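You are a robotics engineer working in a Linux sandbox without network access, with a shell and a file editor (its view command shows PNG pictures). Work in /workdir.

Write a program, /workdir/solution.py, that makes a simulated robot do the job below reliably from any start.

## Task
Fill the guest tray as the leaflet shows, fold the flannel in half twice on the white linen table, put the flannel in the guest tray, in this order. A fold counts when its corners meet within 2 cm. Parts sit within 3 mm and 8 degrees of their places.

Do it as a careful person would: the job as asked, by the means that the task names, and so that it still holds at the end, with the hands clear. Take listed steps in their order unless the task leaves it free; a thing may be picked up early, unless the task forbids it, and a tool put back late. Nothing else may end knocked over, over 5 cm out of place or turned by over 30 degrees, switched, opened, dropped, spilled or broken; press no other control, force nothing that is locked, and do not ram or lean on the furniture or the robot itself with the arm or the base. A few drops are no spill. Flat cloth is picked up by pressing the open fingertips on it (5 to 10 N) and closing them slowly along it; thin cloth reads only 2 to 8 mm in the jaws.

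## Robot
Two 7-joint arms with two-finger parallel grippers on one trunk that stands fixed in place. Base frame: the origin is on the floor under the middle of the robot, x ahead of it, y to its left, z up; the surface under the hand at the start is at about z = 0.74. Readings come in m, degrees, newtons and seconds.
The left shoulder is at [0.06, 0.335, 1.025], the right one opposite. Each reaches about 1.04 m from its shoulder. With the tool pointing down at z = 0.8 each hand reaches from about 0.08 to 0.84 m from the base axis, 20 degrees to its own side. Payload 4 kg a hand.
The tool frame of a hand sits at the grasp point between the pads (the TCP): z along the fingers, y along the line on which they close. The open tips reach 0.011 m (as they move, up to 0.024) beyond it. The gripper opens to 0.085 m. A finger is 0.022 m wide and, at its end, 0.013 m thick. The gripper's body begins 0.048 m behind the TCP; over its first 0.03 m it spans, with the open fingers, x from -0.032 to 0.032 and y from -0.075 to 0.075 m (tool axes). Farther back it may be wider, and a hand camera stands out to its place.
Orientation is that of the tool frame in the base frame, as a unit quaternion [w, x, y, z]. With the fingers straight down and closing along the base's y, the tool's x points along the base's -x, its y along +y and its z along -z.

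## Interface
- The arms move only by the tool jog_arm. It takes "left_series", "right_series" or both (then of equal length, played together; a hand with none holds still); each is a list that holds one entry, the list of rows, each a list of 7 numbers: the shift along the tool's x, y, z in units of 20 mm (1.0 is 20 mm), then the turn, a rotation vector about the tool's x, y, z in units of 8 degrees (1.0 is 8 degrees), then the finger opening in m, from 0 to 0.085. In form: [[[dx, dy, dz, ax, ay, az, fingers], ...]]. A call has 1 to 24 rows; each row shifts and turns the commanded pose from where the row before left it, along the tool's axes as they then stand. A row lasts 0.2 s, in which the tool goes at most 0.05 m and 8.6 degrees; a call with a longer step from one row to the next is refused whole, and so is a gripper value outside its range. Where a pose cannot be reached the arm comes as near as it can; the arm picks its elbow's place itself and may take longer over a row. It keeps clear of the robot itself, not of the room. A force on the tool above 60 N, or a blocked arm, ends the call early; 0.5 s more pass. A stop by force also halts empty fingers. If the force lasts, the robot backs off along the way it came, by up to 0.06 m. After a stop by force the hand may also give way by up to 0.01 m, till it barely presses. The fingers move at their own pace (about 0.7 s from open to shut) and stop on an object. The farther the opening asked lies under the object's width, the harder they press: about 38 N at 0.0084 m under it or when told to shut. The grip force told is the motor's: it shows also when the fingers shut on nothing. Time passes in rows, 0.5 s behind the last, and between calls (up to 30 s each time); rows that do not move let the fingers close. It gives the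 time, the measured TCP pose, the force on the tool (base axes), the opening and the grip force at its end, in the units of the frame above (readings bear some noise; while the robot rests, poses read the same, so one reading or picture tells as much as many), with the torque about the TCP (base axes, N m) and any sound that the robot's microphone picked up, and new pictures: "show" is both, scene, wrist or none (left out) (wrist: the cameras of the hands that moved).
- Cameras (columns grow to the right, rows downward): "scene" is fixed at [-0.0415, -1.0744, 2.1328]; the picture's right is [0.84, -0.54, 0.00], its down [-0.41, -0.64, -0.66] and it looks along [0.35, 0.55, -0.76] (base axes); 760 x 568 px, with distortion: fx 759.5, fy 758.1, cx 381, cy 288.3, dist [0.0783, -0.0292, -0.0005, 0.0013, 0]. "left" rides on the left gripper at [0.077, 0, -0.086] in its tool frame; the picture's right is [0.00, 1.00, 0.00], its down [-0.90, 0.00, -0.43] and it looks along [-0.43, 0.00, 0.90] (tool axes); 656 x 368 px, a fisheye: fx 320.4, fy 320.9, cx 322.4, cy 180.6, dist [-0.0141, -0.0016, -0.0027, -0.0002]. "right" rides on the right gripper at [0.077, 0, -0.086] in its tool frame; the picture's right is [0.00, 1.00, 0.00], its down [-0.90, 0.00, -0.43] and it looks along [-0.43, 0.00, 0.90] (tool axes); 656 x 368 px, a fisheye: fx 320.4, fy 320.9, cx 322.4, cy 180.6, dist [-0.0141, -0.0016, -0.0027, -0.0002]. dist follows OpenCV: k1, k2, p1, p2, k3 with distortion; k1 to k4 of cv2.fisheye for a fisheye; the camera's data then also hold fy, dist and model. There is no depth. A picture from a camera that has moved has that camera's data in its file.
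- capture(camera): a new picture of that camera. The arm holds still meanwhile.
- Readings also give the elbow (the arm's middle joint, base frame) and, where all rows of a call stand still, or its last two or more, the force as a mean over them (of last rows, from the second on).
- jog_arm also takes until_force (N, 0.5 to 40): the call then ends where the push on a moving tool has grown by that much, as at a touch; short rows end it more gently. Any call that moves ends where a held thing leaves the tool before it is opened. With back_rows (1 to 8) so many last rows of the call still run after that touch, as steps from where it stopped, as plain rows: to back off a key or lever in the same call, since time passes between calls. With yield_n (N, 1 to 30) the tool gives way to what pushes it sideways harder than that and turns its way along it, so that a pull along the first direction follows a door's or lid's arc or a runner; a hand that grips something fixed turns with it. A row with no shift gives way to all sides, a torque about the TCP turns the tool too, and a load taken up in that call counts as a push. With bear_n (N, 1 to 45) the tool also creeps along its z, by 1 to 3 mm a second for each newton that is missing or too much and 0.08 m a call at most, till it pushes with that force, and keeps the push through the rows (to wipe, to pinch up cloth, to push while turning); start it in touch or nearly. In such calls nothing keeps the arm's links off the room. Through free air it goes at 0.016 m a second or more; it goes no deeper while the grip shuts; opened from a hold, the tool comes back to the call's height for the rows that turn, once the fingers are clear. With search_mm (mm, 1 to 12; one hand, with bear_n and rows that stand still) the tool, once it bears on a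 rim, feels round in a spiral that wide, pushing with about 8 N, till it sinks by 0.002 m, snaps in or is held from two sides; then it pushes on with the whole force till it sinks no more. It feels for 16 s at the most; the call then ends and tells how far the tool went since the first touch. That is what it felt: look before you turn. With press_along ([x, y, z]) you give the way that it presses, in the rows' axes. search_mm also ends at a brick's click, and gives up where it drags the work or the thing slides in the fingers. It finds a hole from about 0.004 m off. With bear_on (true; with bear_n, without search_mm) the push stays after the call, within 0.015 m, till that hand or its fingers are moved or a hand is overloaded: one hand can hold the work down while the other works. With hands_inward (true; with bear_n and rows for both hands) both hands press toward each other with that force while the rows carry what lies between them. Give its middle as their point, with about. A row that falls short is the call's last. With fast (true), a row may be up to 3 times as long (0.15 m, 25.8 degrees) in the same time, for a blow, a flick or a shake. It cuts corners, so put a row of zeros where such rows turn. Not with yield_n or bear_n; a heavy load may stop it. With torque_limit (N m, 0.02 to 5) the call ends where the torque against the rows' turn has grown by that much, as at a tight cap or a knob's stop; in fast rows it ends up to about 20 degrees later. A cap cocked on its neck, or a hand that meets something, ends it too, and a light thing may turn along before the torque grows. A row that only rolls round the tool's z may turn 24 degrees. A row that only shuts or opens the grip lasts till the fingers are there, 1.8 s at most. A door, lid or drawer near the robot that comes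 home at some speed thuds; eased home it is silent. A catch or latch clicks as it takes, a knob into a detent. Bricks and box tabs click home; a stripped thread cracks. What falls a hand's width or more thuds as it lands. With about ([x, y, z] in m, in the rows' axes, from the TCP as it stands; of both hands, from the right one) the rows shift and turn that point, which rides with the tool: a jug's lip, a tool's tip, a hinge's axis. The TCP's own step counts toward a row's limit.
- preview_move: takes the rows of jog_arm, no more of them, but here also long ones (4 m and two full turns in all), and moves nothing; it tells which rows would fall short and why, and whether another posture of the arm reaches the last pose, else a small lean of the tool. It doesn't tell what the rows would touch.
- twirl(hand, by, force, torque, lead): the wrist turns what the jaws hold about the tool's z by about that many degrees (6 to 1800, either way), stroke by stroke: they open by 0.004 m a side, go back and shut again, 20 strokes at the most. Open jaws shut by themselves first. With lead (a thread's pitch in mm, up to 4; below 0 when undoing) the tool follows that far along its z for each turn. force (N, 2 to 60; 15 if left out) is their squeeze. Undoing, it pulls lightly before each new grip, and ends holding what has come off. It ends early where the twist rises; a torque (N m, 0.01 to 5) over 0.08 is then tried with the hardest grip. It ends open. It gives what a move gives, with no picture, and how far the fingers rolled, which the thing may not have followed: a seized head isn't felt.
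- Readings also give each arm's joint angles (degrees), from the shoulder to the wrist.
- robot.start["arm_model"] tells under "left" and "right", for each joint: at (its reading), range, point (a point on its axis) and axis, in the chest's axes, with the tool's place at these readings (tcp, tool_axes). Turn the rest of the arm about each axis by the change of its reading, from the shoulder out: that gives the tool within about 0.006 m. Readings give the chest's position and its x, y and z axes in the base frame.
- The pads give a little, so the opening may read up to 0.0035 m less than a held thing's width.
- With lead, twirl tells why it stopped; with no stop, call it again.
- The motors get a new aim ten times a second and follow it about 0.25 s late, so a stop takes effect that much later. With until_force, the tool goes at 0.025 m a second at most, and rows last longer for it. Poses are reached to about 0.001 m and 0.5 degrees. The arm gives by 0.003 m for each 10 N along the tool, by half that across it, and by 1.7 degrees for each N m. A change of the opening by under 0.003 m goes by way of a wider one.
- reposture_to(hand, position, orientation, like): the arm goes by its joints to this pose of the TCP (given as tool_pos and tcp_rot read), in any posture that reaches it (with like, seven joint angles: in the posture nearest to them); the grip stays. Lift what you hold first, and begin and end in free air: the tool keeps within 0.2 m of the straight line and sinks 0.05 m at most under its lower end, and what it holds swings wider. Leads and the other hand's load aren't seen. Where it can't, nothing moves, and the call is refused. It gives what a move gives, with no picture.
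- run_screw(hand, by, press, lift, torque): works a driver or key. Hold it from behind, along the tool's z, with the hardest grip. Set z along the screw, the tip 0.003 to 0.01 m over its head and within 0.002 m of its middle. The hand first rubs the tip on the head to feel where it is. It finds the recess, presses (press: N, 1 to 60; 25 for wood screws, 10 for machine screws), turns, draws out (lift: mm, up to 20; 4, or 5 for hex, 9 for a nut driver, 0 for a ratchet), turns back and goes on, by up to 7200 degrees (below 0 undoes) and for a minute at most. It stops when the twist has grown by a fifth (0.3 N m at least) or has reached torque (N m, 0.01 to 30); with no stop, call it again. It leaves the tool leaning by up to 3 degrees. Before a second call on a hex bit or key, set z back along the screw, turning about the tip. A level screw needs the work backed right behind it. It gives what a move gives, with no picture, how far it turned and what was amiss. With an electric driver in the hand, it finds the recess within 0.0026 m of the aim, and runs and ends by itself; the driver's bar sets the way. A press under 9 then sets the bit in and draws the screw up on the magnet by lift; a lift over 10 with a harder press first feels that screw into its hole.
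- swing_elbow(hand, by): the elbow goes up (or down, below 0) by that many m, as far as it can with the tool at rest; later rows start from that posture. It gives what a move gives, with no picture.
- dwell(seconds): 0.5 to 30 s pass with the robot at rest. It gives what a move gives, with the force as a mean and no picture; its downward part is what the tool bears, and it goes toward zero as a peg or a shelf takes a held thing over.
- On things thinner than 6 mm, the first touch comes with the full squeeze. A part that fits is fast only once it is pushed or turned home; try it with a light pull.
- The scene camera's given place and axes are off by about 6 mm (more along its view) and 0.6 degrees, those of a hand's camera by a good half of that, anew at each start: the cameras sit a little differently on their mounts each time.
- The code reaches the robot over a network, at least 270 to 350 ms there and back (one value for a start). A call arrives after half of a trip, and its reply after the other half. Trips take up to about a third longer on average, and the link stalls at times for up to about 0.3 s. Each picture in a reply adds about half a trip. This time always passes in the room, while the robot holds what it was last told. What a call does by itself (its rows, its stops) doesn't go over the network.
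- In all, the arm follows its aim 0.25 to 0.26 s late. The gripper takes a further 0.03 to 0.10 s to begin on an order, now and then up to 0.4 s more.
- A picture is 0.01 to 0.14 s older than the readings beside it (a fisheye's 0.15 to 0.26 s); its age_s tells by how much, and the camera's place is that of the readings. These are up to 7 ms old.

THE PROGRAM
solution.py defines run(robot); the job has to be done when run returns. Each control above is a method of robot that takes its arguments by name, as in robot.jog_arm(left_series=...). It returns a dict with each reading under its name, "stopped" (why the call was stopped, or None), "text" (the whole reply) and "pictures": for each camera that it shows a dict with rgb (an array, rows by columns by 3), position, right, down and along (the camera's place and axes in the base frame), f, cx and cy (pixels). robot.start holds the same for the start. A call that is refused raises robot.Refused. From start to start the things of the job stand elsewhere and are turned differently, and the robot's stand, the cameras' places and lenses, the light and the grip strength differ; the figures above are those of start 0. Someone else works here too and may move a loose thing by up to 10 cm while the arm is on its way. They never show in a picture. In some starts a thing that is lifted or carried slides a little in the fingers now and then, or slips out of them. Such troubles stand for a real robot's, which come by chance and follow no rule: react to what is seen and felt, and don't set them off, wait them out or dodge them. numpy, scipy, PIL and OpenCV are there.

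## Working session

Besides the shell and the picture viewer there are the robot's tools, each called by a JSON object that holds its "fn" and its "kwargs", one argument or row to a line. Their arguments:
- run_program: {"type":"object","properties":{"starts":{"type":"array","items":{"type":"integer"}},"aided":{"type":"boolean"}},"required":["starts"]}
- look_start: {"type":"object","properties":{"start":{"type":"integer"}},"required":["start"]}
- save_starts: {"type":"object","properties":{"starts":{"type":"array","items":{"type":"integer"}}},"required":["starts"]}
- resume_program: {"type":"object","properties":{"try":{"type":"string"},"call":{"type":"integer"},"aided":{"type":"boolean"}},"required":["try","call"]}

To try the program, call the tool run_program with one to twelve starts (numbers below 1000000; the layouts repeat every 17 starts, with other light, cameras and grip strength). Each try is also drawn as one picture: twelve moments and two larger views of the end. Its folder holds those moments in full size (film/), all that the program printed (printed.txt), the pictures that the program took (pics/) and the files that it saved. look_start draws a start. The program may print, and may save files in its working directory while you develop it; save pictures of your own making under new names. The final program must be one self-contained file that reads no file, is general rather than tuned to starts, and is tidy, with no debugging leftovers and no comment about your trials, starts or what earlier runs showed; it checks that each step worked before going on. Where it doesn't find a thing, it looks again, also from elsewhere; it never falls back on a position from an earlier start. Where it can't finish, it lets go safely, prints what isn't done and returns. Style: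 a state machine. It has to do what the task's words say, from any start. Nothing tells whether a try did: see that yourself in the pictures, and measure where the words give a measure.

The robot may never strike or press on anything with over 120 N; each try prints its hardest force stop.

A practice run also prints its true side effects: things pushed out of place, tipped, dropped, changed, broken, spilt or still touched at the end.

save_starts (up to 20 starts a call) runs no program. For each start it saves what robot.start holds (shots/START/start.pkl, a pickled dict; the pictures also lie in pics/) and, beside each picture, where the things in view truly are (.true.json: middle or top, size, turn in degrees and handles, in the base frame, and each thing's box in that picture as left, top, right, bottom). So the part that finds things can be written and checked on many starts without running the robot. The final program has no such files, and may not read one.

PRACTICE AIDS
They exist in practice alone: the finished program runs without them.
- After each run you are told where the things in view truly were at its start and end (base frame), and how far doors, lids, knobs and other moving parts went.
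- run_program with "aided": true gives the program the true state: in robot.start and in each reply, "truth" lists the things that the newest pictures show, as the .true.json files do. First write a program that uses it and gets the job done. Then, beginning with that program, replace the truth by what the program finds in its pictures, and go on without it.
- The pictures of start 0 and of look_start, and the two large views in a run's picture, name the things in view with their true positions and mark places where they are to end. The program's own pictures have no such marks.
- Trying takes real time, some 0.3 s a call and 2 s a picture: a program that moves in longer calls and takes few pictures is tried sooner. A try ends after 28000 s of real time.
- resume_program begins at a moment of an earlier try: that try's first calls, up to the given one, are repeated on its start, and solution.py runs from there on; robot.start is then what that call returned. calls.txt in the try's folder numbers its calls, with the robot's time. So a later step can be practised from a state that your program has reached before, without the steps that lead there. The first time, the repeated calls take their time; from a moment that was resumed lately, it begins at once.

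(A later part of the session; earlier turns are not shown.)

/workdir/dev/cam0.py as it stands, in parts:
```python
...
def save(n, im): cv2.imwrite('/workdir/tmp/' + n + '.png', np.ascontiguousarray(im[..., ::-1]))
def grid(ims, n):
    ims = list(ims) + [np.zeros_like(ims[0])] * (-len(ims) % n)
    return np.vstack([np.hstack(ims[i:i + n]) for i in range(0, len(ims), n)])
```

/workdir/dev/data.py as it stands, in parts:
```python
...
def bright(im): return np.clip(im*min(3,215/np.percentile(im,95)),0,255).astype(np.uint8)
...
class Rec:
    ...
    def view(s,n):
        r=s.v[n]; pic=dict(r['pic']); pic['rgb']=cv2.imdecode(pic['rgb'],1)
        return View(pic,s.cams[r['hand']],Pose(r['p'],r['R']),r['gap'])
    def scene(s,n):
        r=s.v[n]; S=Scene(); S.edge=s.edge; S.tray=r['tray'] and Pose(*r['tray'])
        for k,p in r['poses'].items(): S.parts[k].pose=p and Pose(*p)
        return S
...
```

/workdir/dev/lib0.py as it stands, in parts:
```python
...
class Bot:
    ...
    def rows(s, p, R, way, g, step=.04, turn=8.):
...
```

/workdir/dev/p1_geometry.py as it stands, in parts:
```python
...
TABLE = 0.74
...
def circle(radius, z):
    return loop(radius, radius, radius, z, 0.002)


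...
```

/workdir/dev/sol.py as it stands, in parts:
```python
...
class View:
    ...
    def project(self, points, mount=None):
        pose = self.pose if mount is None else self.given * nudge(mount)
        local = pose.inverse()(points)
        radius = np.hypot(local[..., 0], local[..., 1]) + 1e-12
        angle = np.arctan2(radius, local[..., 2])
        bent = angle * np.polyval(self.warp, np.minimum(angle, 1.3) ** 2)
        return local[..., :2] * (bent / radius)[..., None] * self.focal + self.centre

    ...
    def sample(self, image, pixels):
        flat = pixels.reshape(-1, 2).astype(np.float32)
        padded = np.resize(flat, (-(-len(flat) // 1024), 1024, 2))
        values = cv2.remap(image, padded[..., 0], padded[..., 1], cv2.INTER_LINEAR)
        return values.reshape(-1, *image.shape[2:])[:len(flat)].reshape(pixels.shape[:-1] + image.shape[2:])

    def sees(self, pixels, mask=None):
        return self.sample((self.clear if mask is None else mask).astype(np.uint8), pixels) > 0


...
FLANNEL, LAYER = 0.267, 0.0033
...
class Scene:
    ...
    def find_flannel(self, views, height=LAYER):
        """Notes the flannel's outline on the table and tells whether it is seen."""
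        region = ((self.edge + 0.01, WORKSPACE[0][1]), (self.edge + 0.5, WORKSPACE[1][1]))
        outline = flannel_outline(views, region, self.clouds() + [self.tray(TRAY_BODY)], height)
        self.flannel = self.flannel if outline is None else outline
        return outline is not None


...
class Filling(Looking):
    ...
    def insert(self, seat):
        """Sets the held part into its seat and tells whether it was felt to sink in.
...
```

```bash
cd /workdir; cat dev/brief.sh dev/corner_show.py dev/seq_show.py dev/x_resume.py
```

```text
Run 038: one-handed END fold shears the strip's layers (25 mm) - bad.
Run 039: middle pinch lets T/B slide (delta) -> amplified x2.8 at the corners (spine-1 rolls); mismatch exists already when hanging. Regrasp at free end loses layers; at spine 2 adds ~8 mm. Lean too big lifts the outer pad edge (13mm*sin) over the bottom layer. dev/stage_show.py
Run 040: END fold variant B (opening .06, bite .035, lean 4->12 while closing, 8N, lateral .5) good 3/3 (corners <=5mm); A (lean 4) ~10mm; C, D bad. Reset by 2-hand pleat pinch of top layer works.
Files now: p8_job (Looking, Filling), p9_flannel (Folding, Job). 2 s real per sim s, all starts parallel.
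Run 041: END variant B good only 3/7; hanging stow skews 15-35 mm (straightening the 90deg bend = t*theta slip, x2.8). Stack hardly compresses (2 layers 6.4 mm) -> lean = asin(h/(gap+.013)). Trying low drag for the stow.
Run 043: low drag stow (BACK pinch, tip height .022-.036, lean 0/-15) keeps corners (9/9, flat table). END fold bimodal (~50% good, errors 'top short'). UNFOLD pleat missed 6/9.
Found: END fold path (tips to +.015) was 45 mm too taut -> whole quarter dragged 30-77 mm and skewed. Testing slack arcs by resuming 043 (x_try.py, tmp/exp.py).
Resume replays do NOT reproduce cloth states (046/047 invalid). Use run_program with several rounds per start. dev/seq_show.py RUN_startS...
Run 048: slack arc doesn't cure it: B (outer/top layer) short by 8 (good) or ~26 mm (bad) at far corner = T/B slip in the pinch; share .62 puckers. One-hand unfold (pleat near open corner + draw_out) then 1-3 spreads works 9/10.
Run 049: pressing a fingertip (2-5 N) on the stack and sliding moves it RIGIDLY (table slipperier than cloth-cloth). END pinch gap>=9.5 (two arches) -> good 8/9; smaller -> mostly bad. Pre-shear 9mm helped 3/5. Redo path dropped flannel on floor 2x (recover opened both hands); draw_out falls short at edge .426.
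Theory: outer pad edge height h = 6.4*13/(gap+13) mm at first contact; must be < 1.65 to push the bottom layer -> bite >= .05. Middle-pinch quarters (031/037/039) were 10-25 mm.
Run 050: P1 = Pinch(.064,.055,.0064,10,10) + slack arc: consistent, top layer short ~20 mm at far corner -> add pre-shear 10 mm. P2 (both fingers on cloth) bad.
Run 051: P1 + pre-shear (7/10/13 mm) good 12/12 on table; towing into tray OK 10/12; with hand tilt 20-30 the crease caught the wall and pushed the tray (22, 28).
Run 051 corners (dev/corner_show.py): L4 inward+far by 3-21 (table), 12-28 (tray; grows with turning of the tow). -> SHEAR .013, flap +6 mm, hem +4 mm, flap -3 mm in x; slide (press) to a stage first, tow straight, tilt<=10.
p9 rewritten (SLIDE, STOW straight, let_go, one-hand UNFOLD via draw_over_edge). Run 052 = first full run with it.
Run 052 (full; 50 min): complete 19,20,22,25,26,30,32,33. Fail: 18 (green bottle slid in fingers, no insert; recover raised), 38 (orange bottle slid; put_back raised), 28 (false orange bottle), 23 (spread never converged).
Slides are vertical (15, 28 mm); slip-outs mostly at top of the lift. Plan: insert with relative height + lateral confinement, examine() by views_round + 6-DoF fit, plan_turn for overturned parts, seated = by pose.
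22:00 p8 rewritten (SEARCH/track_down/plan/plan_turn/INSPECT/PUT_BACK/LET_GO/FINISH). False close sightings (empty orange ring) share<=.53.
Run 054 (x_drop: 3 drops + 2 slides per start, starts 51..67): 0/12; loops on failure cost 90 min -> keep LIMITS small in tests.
r=$1; shift
for s in "$@"; do echo -n "== $s: "; grep "quad\|pinch \|variant\|SETBACK\|FETCH\|UNFOLD\|sweep\|Error\|Setback" runs/${r}_start$s/log.txt | awk '{ if ($2=="pinch") printf "%s%s ", substr($3,1,1), $5; else if ($2=="quad") {gsub(/[\[\]]/,""); if ($3==0) printf "q0(a%s r%.0f) ", $17, $15; else printf "q%s(%.0f %.0f %.0f %.0f r%.0f) ", $3,$6,$7,$8,$9,$15} else if ($2=="sweep") printf "\n%s\n",$0; else if ($2=="UNFOLD"||$2=="FETCH") printf "\n  %s ",$2; else printf "%s %s %s %s %s %s | ", $2,$3,$4,$5,$6,$7 }'; echo; done
import sys; sys.path.insert(0,'/workdir/dev')
from data import *
# usage: corner_show.py RUN ncols starts... : the open far corner in each top view, 10 mm grid; ticks
N=240; H=.03; rows=[]; run=sys.argv[1]; nc=int(sys.argv[2])
for st in sys.argv[3:]:
    R=Rec(run,st); side=1
    for n,r in enumerate(R.v):
        if 'target' not in r: continue
        v=R.view(n); t=np.array(r['target']); im=bright(v.rgb)
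        if r['state']!='tray': side=np.sign(t[1]-r['tray'][0][1])
        a=np.linspace(.12,-.12,240); A,B=np.meshgrid(a,a,indexing='ij'); P=np.dstack([t[0]+A,t[1]+B,np.full_like(A,t[2])])
        hue,sat,light=v.colours; px=v.project(P); h=v.sample(hue,px); s=v.sample(sat,px); l=v.sample(light,px)
        c=np.abs(A)+np.abs(B)<.04; m=(h>np.median(h[c])-5)&(h<100)&(s>.75*np.median(s[c]))
        m=cv2.morphologyEx(m.astype(np.uint8),cv2.MORPH_OPEN,np.ones((7,7),np.uint8)); _,lab=cv2.connectedComponents(m); m=lab==lab[120,120]
        k=np.argmax(np.where(m,A+side*B,-1)); cx,cy=P.reshape(-1,3)[k][:2]-[.008,side*.008]
        a=np.linspace(H,-H,N); A,B=np.meshgrid(a,a,indexing='ij')
        im=v.sample(im,v.project(np.dstack([cx+A,cy+side*B,np.full_like(A,t[2])])))
        im=im.astype(np.float32); im=np.clip(im+1.5*(im-cv2.GaussianBlur(im,(0,0),7)),0,255).astype(np.uint8)
        for g in range(0,N,40):
            for q in range(0,N,40): cv2.circle(im,(g,q),1,(255,0,0),-1)
        d=(np.array([cx,cy])-v.pose.p[:2])/(v.pose.p[2]-t[2])*.01   # where a point 10 mm lower truly is, relative to where it shows
        cv2.arrowedLine(im,(200,220),(int(200-side*d[1]*4000),int(220-d[0]*4000)),(0,0,255),1)
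        cv2.putText(im,f'{st} {r["state"]}',(3,12),0,.45,(255,0,255),1); rows.append(im)
save('a',grid(rows,nc))
import sys; sys.path.insert(0,'/workdir/dev')
from data import *
# usage: seq_show.py RUN ncols starts... : top views ('target') and side peeks ('peek')
N=260; rows=[]; run=sys.argv[1]; nc=int(sys.argv[2])
for st in sys.argv[3:]:
    R=Rec(run,st); own=[]
    for n,r in enumerate(R.v):
        if 'target' not in r and 'peek' not in r and not r['tag'].startswith('snap'): continue
        v=R.view(n); im=bright(v.rgb)
        if 'target' in r:
            t=r['target']; a=np.linspace(.11,-.11,N); A,B=np.meshgrid(a,a,indexing='ij')
            im=v.sample(im,v.project(np.dstack([t[0]+A,t[1]+B,np.full_like(A,t[2])])))
        else: im=cv2.resize(im[30:330,172:472],(N,N),interpolation=cv2.INTER_AREA)
        im=im.astype(np.float32); im=np.clip(im+1.8*(im-cv2.GaussianBlur(im,(0,0),3)),0,255).astype(np.uint8)
        cv2.putText(im,f'{st} {r["state"]}',(3,12),0,.42,(255,0,255),1)
        if 'target' in r: cv2.line(im,(5,N-4),(5+int(.02/.22*N),N-4),(255,0,0),2)
        own.append(im)
    rows+=own+[np.zeros((N,N,3),np.uint8)]*(-len(own)%4)
save('a',grid(rows,nc))
def restore(job, run, call):
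    d = pickle.load(open(f'/workdir/runs/{run}/rec.pkl', 'rb')); r = [r for r in d['views'] if r['call'] <= call][-1]
    for h in SIDE: job.arms.cameras[h].mount, job.arms.cameras[h].white = d['cams'][h]
    S = job.scene; S.edge = d['edge']; S.tray = Pose(*r['tray']); S.flannel = r.get('flannel'); job.folds = r.get('folds', 0)
    for k, p in r['poses'].items():
        S.parts[k].pose = p and Pose(*p)
        if p and np.linalg.norm(p[0] - S.tray(S.parts[k].seat)) < 0.005: S.seated.add(k)
def snap(job, *hands):
    job.arms.follow({h: [job.arms.tool(h)] for h in hands}, look=True)
    return [job.arms.view(h) for h in hands]
```

```bash
cd /workdir && ls runs | grep '^052' | tr '\n' ' '; sh dev/brief.sh 052 $(ls runs | grep '^052' | sed 's/.*start//' | sort -n) | cut -c1-150
```

```text
052_start18 052_start19 052_start20 052_start22 052_start23 052_start25 052_start26 052_start28 052_start30 052_start32 052_start33 052_start38 == 18: SETBACK the green bottle does not | Setback(f"the {self.part.name} does not go in") | the green bottle does not go | Setback(f"something is in 
== 19: q0(a0.49 r28) r3.7 l3.1 q0(a0.97 r6) l3.8 r2.5 q1(267 130 264 131 r8) r12.3 q2(143 138 148 137 r3) r59.9 q2(143 139 147 137 r3) r12.8 q2(140 13
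== 20: q0(a0.43 r14) r3.6 l4.7 q0(a0.98 r4) l4.5 r1.7 q1(267 132 274 129 r7) r7.8 q2(142 139 145 141 r3) r60.4 q2(141 139 145 140 r3) r10.8 q2(141 139
== 22: q0(a0.43 r18) r3.1 l2.7 q0(a0.96 r7) l4.6 r3.6 q1(267 132 267 129 r5) l8.9 q2(134 135 151 140 r6) l60.3 q2(134 134 152 141 r7) l9.7 q2(134 136 
== 23: q0(a0.47 r30) r3.1 l3.0 q0(a0.97 r8) l2.9 r3.7 q1(269 134 276 130 r13) 
  UNFOLD r4.3 q0(a0.40 r22) r4.9 l4.1 SETBACK an arm fell short  | q0(a0.41 r22) 
  UNFOLD r0.5 SETBACK the fingers did not catch | q0(a0.42 r26) 
  UNFOLD r2.8 q0(a0.65 r14) r4.7 l0.0 SETBACK the fingers did not catch | q0(a0.63 r12) r4.1 l0.0 SETBACK the fingers did not catch | q0(a0.64 r13) 
  UNFOLD r4.1 q0(a0.39 r24) 
  UNFOLD r7.8 q0(a0.28 r67) r3.5 l4.5 q0(a0.47 r59) r4.0 l2.9 SETBACK stopped in row 6 (left | q0(a0.26 r22) 
  UNFOLD r7.8 SETBACK an arm fell short  | q0(a0.24 r36) 
  UNFOLD r16.1 q0(a0.27 r41) 
  UNFOLD r7.0 q0(a0.31 r32) 
  UNFOLD r6.7 q0(a0.34 r20) r0.0 SETBACK the fingers did not catch | 
== 25: q0(a0.45 r22) r3.5 l8.2 q0(a0.97 r5) l8.0 r2.3 q1(268 131 267 130 r4) l8.8 q2(136 140 152 136 r9) l60.1 q2(135 139 152 139 r9) r12.9 q2(138 138
== 26: SETBACK stopped in row 1 (right | q0(a0.46 r27) r3.9 l5.3 q0(a0.96 r8) l4.9 r2.0 q1(267 134 279 128 r15) 
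  UNFOLD r4.8 q0(a0.68 r11) r7.7 l4.4 q0(a0.86 r15) r3.3 l6.2 q0(a0.98 r5) l3.7 r2.6 q1(266 133 266 129 r5) r11.1 q2(139 144 148 139 r8) r59.9 q2(138 
== 28: SETBACK the orange bottle is not | SETBACK the orange bottle is not | SETBACK the orange bottle is not | SETBACK the orange bottle is not | SET
== 30: q0(a0.42 r24) r3.5 l2.9 SETBACK the hem has left the | q0(a0.42 r22) 
  UNFOLD l1.9 q0(a0.29 r21) 
  UNFOLD r0.0 SETBACK the fingers did not catch | q0(a0.29 r19) 
  UNFOLD r7.8 q0(a0.35 r46) 
  UNFOLD r6.6 q0(a0.34 r31) r4.3 l4.0 q0(a0.63 r30) r4.0 l3.7 SETBACK stopped in row 4 (left | q0(a0.61 r22) 
  UNFOLD r4.7 q0(a0.49 r16) r4.5 l7.5 q0(a0.77 r20) r0.0 SETBACK the fingers did not catch | q0(a0.82 r26) r0.2 SETBACK the fingers did not catch | q0
== 32: SETBACK the pictures of the tray | q0(a0.46 r26) r3.4 l7.7 q0(a0.95 r7) l3.5 r2.0 q1(268 130 265 129 r4) r10.2 q2(141 138 140 143 r4) r60.7 q2(
== 33: q0(a0.47 r26) r2.9 l2.4 q0(a0.96 r7) l2.8 r4.5 q1(269 129 273 132 r5) r8.9 q2(142 136 144 138 r3) r60.2 q2(139 136 146 138 r2) r10.5 q2(142 138
== 38: SETBACK something is in the way | Setback(f"something is in the way of | something is in the way of | Setback(self.reply["stopped"])      | sto
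```

```bash
cd /workdir && cat dev/cloth_show.py; cat dev/cam0.py | head -40; grep -v "fit \|view " runs/052_start23/log.txt | sed -n '/ASSESS/,$p' | cut -c1-170 | head -70
```

```text
# usage: cloth_show.py RUN:START[:first] ...   ortho crops of every flannel look, then the inspect views
import sys; sys.path.insert(0,'/workdir/dev')
from data import *
N=300; rows=[]; only=[a for a in sys.argv[1:] if a.startswith('f')]
for a in sys.argv[1:]:
    if ':' not in a: continue
    run,st,*first=a.split(':'); R=Rec(run,st); ims=[]
    for n,r in enumerate(R.v):
        if first and n<int(first[0]): continue
        if r['state']=='assess' and r['hand']=='left' and (not only or 'f%d'%r['folds'] in only):
            vs=[R.view(n),R.view(n+1)]; S=R.scene(n); h=LAYER*2**r['folds']
            if not S.find_flannel(vs,h): continue
            o=S.flannel; c=(o.min(0)+o.max(0))/2; half=.16 if r['folds']<2 else .1
            sh=Sheet(c-half,c+half,2*half/N); v=vs[0]
            im=v.sample(bright(v.rgb),v.project(sh.points(h)))[:N,:N].copy()
            to=lambda p:tuple(np.round((p-sh.low)/sh.cell).astype(int)[::-1].tolist())
            for p in o[::6]: cv2.circle(im,to(p),0,(255,0,0),-1)
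            im=im[::-1,::-1].copy(); cv2.putText(im,f'{st} v{n} folds {r["folds"]}',(3,14),0,.45,(255,0,255),1); ims.append(im)
        elif r['state'] in ('inspect',) and (not only or 'fi' in only):
            v=R.view(n); c=v.project(Pose(*r['tray'])(COMPARTMENT)); im=cv2.getRectSubPix(bright(v.rgb),(N,N),tuple(map(float,c)))
            cv2.putText(im,f'{st} v{n}',(3,14),0,.45,(255,0,255),1); ims.append(im)
    rows+=ims
save('a',grid(rows,min(5,len(rows))))
import numpy as np, cv2, json, pickle
def project(c, P):
    P = np.asarray(P, float)
    Rm = np.array([c['right'], c['down'], c['along']], float)
    q = (P - np.asarray(c['position'])) @ Rm.T
    k = c['dist']
    if c['model'] == 'fisheye':
        r = np.hypot(q[..., 0], q[..., 1]) + 1e-12
        th = np.arctan2(r, q[..., 2]); t2 = th * th
        s = th * (1 + t2 * (k[0] + t2 * (k[1] + t2 * (k[2] + t2 * k[3])))) / r
        x, y = q[..., 0] * s, q[..., 1] * s
        bad = th > 1.3
    else:
        x, y = q[..., 0] / q[..., 2], q[..., 1] / q[..., 2]
        r2 = x * x + y * y
        bad = (q[..., 2] < 0) | (r2 > 1.5)
        s = 1 + r2 * (k[0] + r2 * (k[1] + r2 * k[4]))
        x, y = x * s + 2 * k[2] * x * y + k[3] * (r2 + 2 * x * x), y * s + k[2] * (r2 + 2 * y * y) + 2 * k[3] * x * y
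    uv = np.stack([c['f'] * x + c['cx'], c['fy'] * y + c['cy']], -1)
    uv[bad] = -1e3
    return uv
def ortho(c, centre, z, w, h, res=.001, yaw=-90):
    "picture x = direction yaw; picture up = yaw+90"
    a = np.radians(yaw); ex = np.array([np.cos(a), np.sin(a)]); ey = np.array([-np.sin(a), np.cos(a)])
    u = (np.arange(int(w / res)) + .5) * res - w / 2; v = h / 2 - (np.arange(int(h / res)) + .5) * res
    U, V = np.meshgrid(u, v)
    P = np.asarray(centre[:2]) + U[..., None] * ex + V[..., None] * ey
    uv = project(c, np.dstack([P, np.full(U.shape, z)])).astype(np.float32)
    f = lambda p: (int(round(((np.array(p[:2]) - centre[:2]) @ ex + w / 2) / res)), int(round((h / 2 - (np.array(p[:2]) - centre[:2]) @ ey) / res)))
    return cv2.remap(c['rgb'], uv[..., 0], uv[..., 1], cv2.INTER_CUBIC), f
def load(f):
    c = json.load(open(f[:-4] + '.json')); c['rgb'] = cv2.imread(f)[..., ::-1].copy(); return c
def truth(i):
    T = {}
    for c in ('scene', 'left', 'right'):
        for t in json.load(open(f'/workdir/shots/{i}/pics/000_{c}.true.json'))['things']:
            T[t['name'] + ('_top' if 'top' in t else '')] = t
    return T
def start(i): return pickle.load(open(f'/workdir/shots/{i}/start.pkl', 'rb'))
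def save(n, im): cv2.imwrite('/workdir/tmp/' + n + '.png', np.ascontiguousarray(im[..., ::-1]))
 371.1 ASSESS call 129
 375.2   quad 0 [595.7 355.3] [256.3 211.5 235.1 114.9] yaw -7.9 blunt 0 ragged 29.9 area 0.47 SPREAD
 375.2 SPREAD call 130
 382.4   call 133 the force on the tool change r [519.6 240.2 766.8] F[0.1, -0.5, 0.3] T[0.0, -0.04, 0.0] gap 41.2
 386.2   call 134  r [538.0 241.3 768.2] F[-2.2, -0.7, 7.7] T[-0.02, 0.01, 0.02] gap 3.1
 386.2   pinch right gap 3.1 tip [541.4 249.4 745.8]
 388.8   call 135 the force on the tool change l [538.6 466.2 766.7] F[0.5, 0.9, 0.3] T[0.03, -0.01, -0.02] gap 40.8
 392.6   call 136  l [557.4 466.5 767.7] F[-2.7, 0.7, 7.2] T[0.0, 0.0, -0.04] gap 3.0
 392.6   pinch left gap 3.0 tip [559.4 458.3 745.2]
 408.2   call 140 the force on the tool change l [343.5 -213.2 1065.7] F[0.8, -1.9, 0.1] T[-0.07, -0.03, 0.01] gap 2.5 r [343.4 -454.1 1062.4] F[0.8, 1.8, 0.7] T[0.04, -0
 420.1 ASSESS call 144
 423.1   quad 0 [554.7 -334.9] [264.4 265.6 258.4 261.4] yaw -0.2 blunt 0 ragged 8.3 area 0.97 FOLD_ONCE
 423.1 FOLD_ONCE call 145
 431.7   call 148 the force on the tool change l [424.9 -211.0 766.7] F[1.1, -0.4, 1.2] T[0.03, -0.04, 0.0] gap 40.2
 435.6   call 149  l [443.2 -212.4 768.1] F[0.0, 1.5, 7.1] T[0.01, -0.06, -0.02] gap 2.9
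 435.6   pinch left gap 2.9 tip [446.3 -220.7 745.8]
 438.3   call 150 the force on the tool change r [426.3 -450.9 765.2] F[0.7, -0.7, 1.5] T[-0.05, -0.02, -0.01] gap 40.2
 442.1   call 151  r [444.8 -450.3 766.6] F[-1.5, 0.5, 6.7] T[-0.02, 0.01, -0.04] gap 3.7
 442.1   pinch right gap 3.7 tip [447.9 -448.3 742.9]
 452.6 ASSESS call 155
 458.9   quad 1 [648.5 -336.9] [268.6 134.0 275.5 129.9] yaw -7.2 blunt 0 ragged 12.6 area 0.50 UNFOLD
 458.9 UNFOLD call 157
 470.4   call 161 the force on the tool change r [662.0 -436.9 772.7] F[-0.6, -0.5, 2.4] T[-0.01, 0.0, 0.01] gap 30.1
 473.6   call 162  r [677.0 -436.7 772.0] F[-1.8, 0.2, 6.3] T[0.01, 0.03, 0.04] gap 4.3
 473.6   pinch right gap 4.3 tip [677.2 -428.5 749.4]
 494.6 ASSESS call 168
 503.2   quad 0 [637.6 -335.6] [146.1 247.4 74.3 298.0] yaw -16.3 blunt 0 ragged 22.2 area 0.40 SPREAD
 503.2 SPREAD call 170
 509.9   call 173 the force on the tool change r [529.8 -368.6 769.2] F[0.9, -0.2, 2.1] T[0.0, -0.01, -0.04] gap 30.1
 513.1   call 174  r [542.8 -373.0 769.9] F[-1.3, -0.5, 5.2] T[0.04, -0.01, -0.01] gap 4.9
 513.1   pinch right gap 4.9 tip [545.8 -361.3 749.2]
 515.6   call 175 the force on the tool change l [558.6 -249.6 771.1] F[-0.1, 0.3, 2.2] T[0.01, 0.0, -0.05] gap 30.5
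 518.8   call 176  l [570.8 -254.3 770.7] F[-1.2, -0.2, 6.0] T[-0.02, -0.03, 0.03] gap 4.1
 518.8   pinch left gap 4.1 tip [567.8 -266.0 750.0]
 528.4   call 179 the force on the tool change l [341.1 -271.6 1062.9] F[-0.4, -1.9, -0.9] T[0.0, -0.01, -0.1] gap 3.6 r [341.2 -400.9 1062.3] F[0.4, 1.6, 0.0] T[0.06, -0
 536.0   call 181  l [667.9 -274.5 787.8] F[-3.9, 0.0, 11.9] T[-0.07, 0.24, -0.02] gap 3.6 r [675.9 -399.5 776.1] F[-0.1, 1.0, 1.0] T[-0.01, 0.01, 0.01] gap 4.3
 537.4   call 182  l [673.7 -274.9 787.1] F[-2.9, 0.7, 21.0] T[-0.05, 0.2, -0.01] gap 15.3 r [675.9 -397.6 776.5] F[0.8, 0.7, 0.5] T[-0.02, 0.04, -0.04] gap 16.4
 540.5 SETBACK an arm fell short
 549.6 ASSESS call 189
 556.1   quad 0 [655.6 -298.5] [203.1 291.7 214.6 60.5] yaw -20.6 blunt 0 ragged 22.4 area 0.41 SPREAD
 556.1 SPREAD call 191
 556.1 UNFOLD call 191
 567.5   call 195 the force on the tool change r [702.2 -373.3 769.5] F[0.6, 0.0, 1.8] T[0.02, -0.01, 0.01] gap 29.5
 570.7   call 196  r [717.0 -373.7 769.4] F[-2.0, 0.5, 5.3] T[-0.03, 0.05, 0.0] gap 0.5
 570.7   pinch right gap 0.5 tip [717.1 -365.6 746.8]
 570.7 SETBACK the fingers did not catch the flannel
 571.8   call 197  r [716.9 -373.9 769.9] F[0.1, 0.3, 2.6] T[0.0, -0.01, 0.01] gap 0.2
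 573.4   call 198  r [717.0 -374.1 769.8] F[-0.2, -0.4, 2.9] T[-0.02, 0.0, -0.02] gap 19.7
 574.8 ASSESS call 199
 580.0   quad 0 [662.1 -303.7] [181.0 280.8 217.2 87.0] yaw -14.1 blunt 0 ragged 25.7 area 0.42 SPREAD
 580.0 SPREAD call 200
 580.0 UNFOLD call 200
 592.1   call 204 the force on the tool change r [707.7 -366.9 768.7] F[0.0, 0.6, 1.8] T[0.03, -0.02, -0.01] gap 40.1
 596.0   call 205  r [729.8 -367.1 769.2] F[-0.4, 0.3, 7.6] T[0.01, 0.01, -0.01] gap 2.8
 596.0   pinch right gap 2.8 tip [729.9 -358.8 746.7]
 616.1 ASSESS call 211
 624.2   quad 0 [577.3 -350.8] [124.7 262.5 230.9 286.1] yaw -37.8 blunt 0 ragged 14.1 area 0.65 SPREAD
 624.2 SPREAD call 213
 632.5   call 216 the force on the tool change r [607.3 -466.3 768.1] F[-0.5, 0.0, 1.5] T[-0.02, 0.01, -0.01] gap 30.5
 635.7   call 217  r [617.5 -458.0 768.2] F[-0.6, -0.7, 6.2] T[-0.06, 0.02, 0.02] gap 4.7
 635.7   pinch right gap 4.7 tip [616.1 -456.5 744.3]
 638.4   call 218 the force on the tool change l [456.0 -294.2 769.1] F[0.3, -0.7, 1.6] T[0.02, 0.03, -0.02] gap 30.5
 641.6   call 219  l [467.6 -283.4 768.7] F[-1.5, -1.9, 5.3] T[-0.02, 0.03, 0.02] gap 0.0
 641.6   pinch left gap 0.0 tip [473.0 -289.8 746.2]
 641.6 SETBACK the fingers did not catch the flannel
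 644.4   call 221  l [469.1 -281.2 769.4] F[1.4, 0.4, 2.5] T[0.0, -0.01, -0.03] gap 19.6
 650.6 ASSESS call 225
 655.0   quad 0 [582.0 -350.6] [124.9 256.1 222.5 285.2] yaw -38.6 blunt 0 ragged 12.5 area 0.63 SPREAD
 655.0 SPREAD call 226
 662.7   call 229 the force on the tool change r [617.2 -467.0 768.4] F[0.6, 0.1, 2.5] T[0.0, 0.0, 0.03] gap 30.0
```

```bash
cd /workdir && python3 dev/corner_show.py 052 6 19 20 22 25 26 30 32 33 && cp tmp/a.png tmp/b.png && python3 dev/cloth_show.py 052:23 052:26 052:19 052:20 f1 2>&1 | tail -3
```

```text
(no output)
```

View /workdir/tmp/b.png

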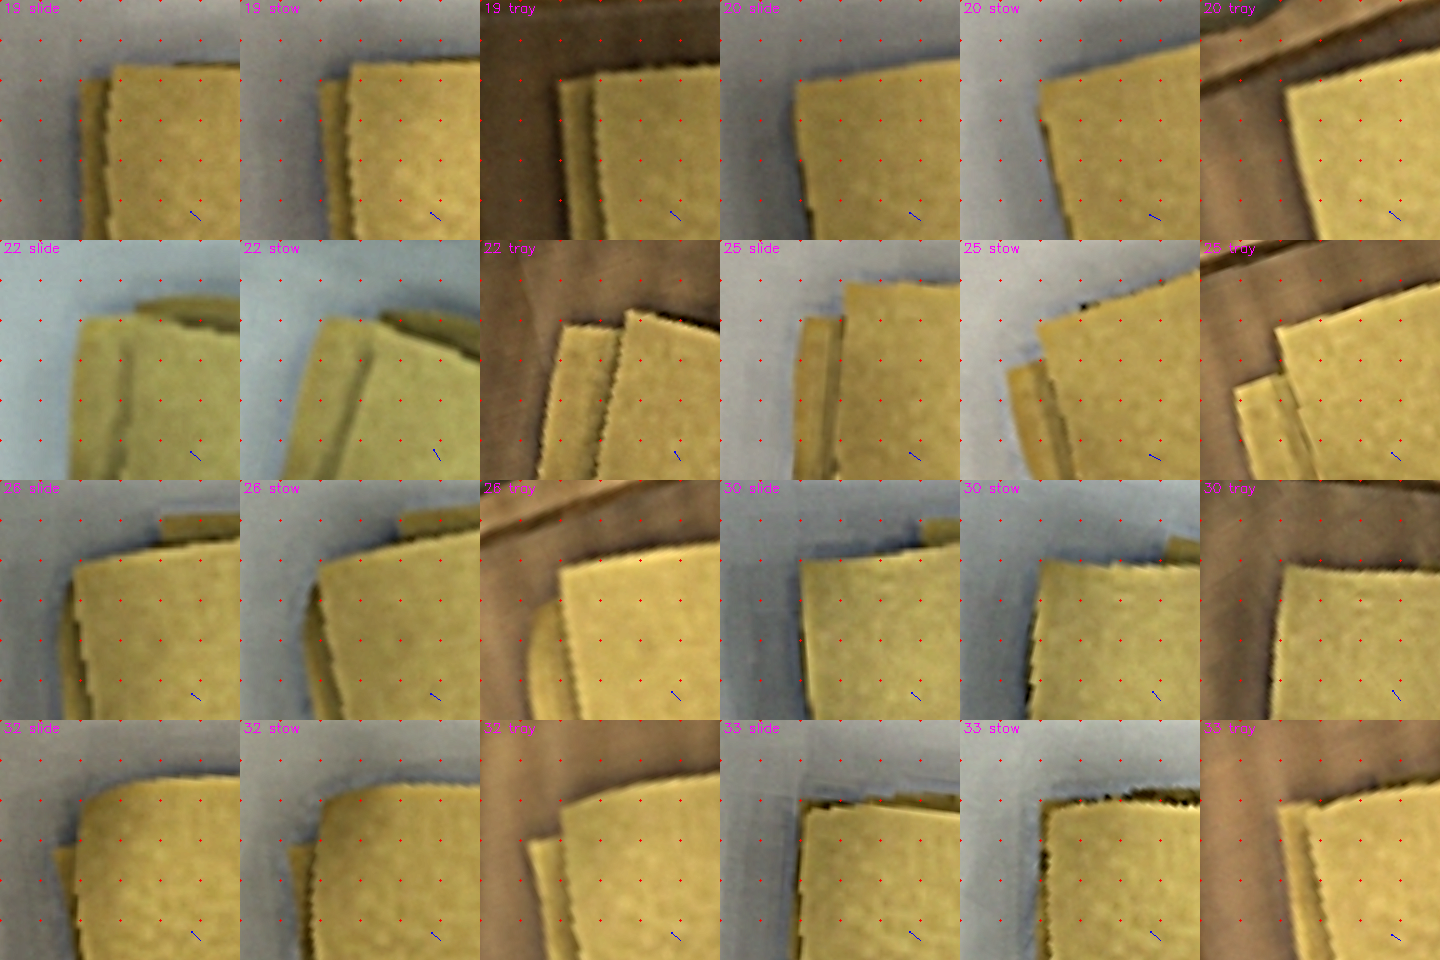

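View /workdir/tmp/a.png

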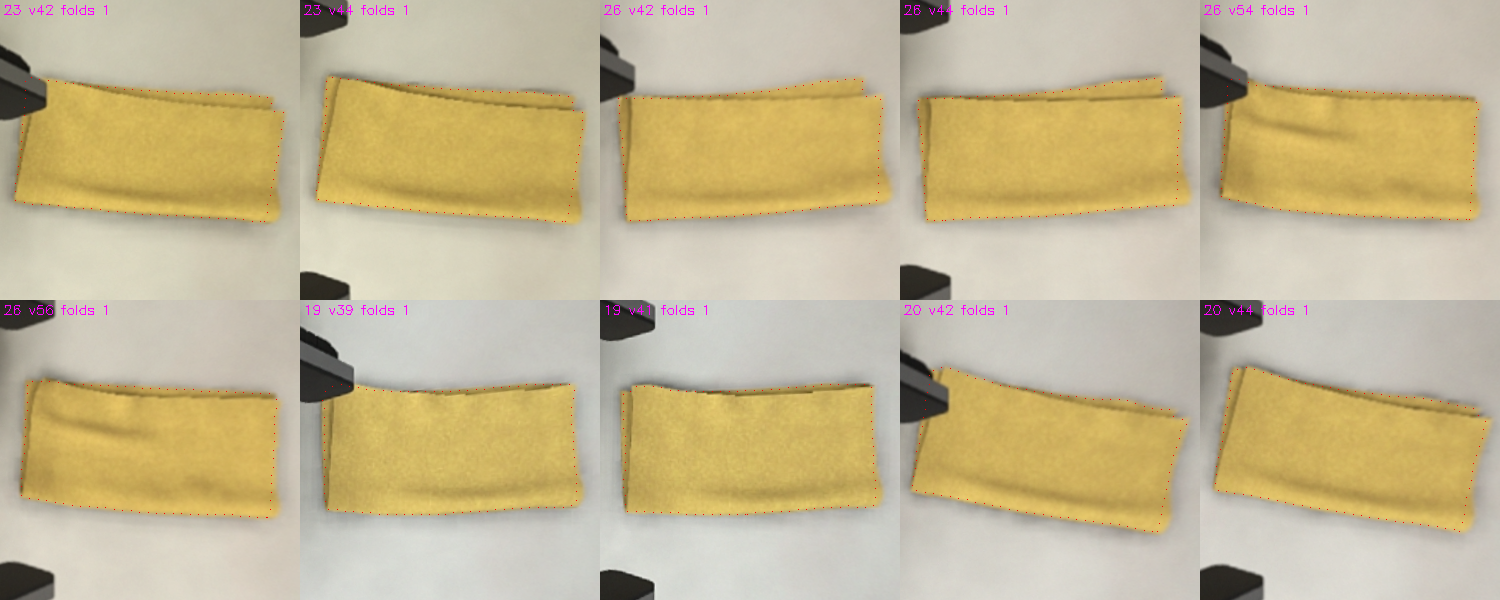

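```bash
cd /workdir && cat > dev/fold2_show.py <<'EOF'
import sys; sys.path.insert(0,'/workdir/dev')
from data import *
# usage: fold2_show.py RUN ncols starts... : first top view after fold 2 with the strip's outline before it; outer end to the left
N=340; H=.1; rows=[]; run=sys.argv[1]; nc=int(sys.argv[2])
for st in sys.argv[3:]:
    R=Rec(run,st); strip=None
    for n,r in enumerate(R.v):
        if r['folds']==1 and r['state']=='assess' and r['hand']=='left':
            S=R.scene(n)
            if S.find_flannel([R.view(n),R.view(n+1)],2*LAYER): strip=S.flannel
        if r['folds']==2 and 'target' in r and strip is not None:
            v=R.view(n); t=np.array(r['target']); side=np.sign(t[1]-r['tray'][0][1])
            a=np.linspace(H,-H,N); A,B=np.meshgrid(a,a,indexing='ij')
            im=v.sample(bright(v.rgb),v.project(np.dstack([t[0]+A,t[1]+side*B,np.full_like(A,t[2])])))
            im=im.astype(np.float32); im=np.clip(im+1.5*(im-cv2.GaussianBlur(im,(0,0),4)),0,255).astype(np.uint8)
            for p in strip[::3]: cv2.circle(im,(int((H-side*(p[1]-t[1]))/2/H*N),int((H-(p[0]-t[0]))/2/H*N)),1,(255,0,0),-1)
            cv2.line(im,(5,N-4),(5+int(.01/H*N),N-4),(0,0,255),2)
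            cv2.putText(im,f'{st} {"L" if side>0 else "R"}',(3,12),0,.45,(255,0,255),1); rows.append(im); strip=None
save('a',grid(rows,nc))
EOF
python3 dev/fold2_show.py 052 4 19 20 22 25 26 30 32 33
```

```text
(no output)
```

View /workdir/tmp/a.png

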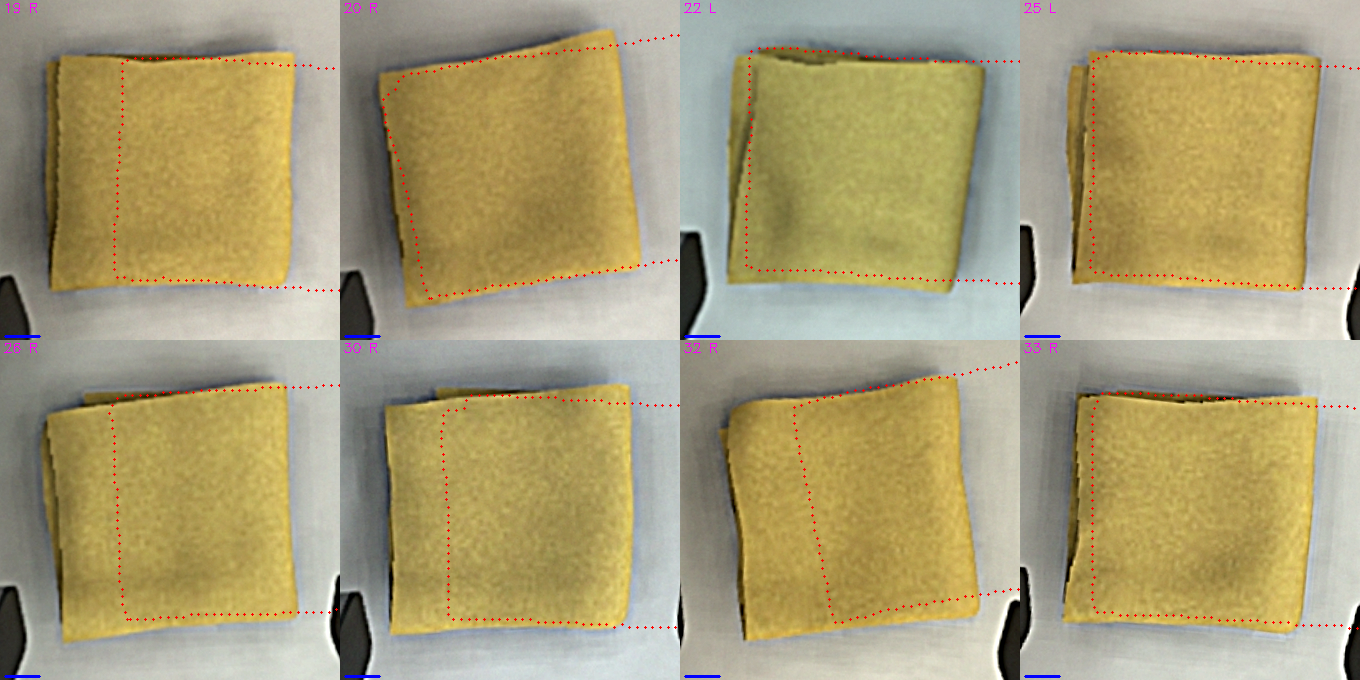

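```bash
cd /workdir && cat > dev/fold1_show.py <<'EOF'
import sys; sys.path.insert(0,'/workdir/dev')
from data import *
# usage: fold1_show.py RUN ncols starts... : strip after fold 1 with the flat outline before it; outer end to the left
N=360; H=.17; rows=[]; run=sys.argv[1]; nc=int(sys.argv[2])
for st in sys.argv[3:]:
    R=Rec(run,st); flat=None
    for n,r in enumerate(R.v):
        if r['state']!='assess' or r['hand']!='left' or r['folds']==2 or n+1>=len(R.v): continue
        S=R.scene(n); vs=[R.view(n),R.view(n+1)]
        if not S.find_flannel(vs,LAYER*(1+r['folds'])): continue
        if r['folds']==0: flat=S.flannel; continue
        if flat is None: continue
        if n+2<len(R.v) and R.v[n+2]['state']=='assess' and R.v[n+2]['folds']==1: continue
        t=S.flannel.mean(0); side=np.sign(t[1]-r['tray'][0][1]); M=N*6//10
        A,B=np.meshgrid((M/2-np.arange(M))*2*H/N,(N/2-np.arange(N))*2*H/N,indexing='ij'); P=np.dstack([t[0]+A,t[1]+side*B,np.full_like(A,TABLE+.0066)])
        v=max(vs,key=lambda v:v.sees(v.project(P)).mean()); im=v.sample(bright(v.rgb),v.project(P))
        im=im.astype(np.float32); im=np.clip(im+1.5*(im-cv2.GaussianBlur(im,(0,0),3)),0,255).astype(np.uint8)
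        for p in flat[::4]: cv2.circle(im,(int(N/2-side*(p[1]-t[1])/2/H*N),int(M/2-(p[0]-t[0])/2/H*N)),1,(255,0,0),-1)
        cv2.line(im,(5,M-4),(5+int(.01/H*N),M-4),(0,0,255),2)
        cv2.putText(im,f'{st} {"L" if side>0 else "R"}',(3,12),0,.45,(255,0,255),1); rows.append(im); flat=None
save('a',grid(rows,nc))
EOF
python3 dev/fold1_show.py 052 4 19 20 22 23 25 26 30 32 33
```

```text
(no output)
```

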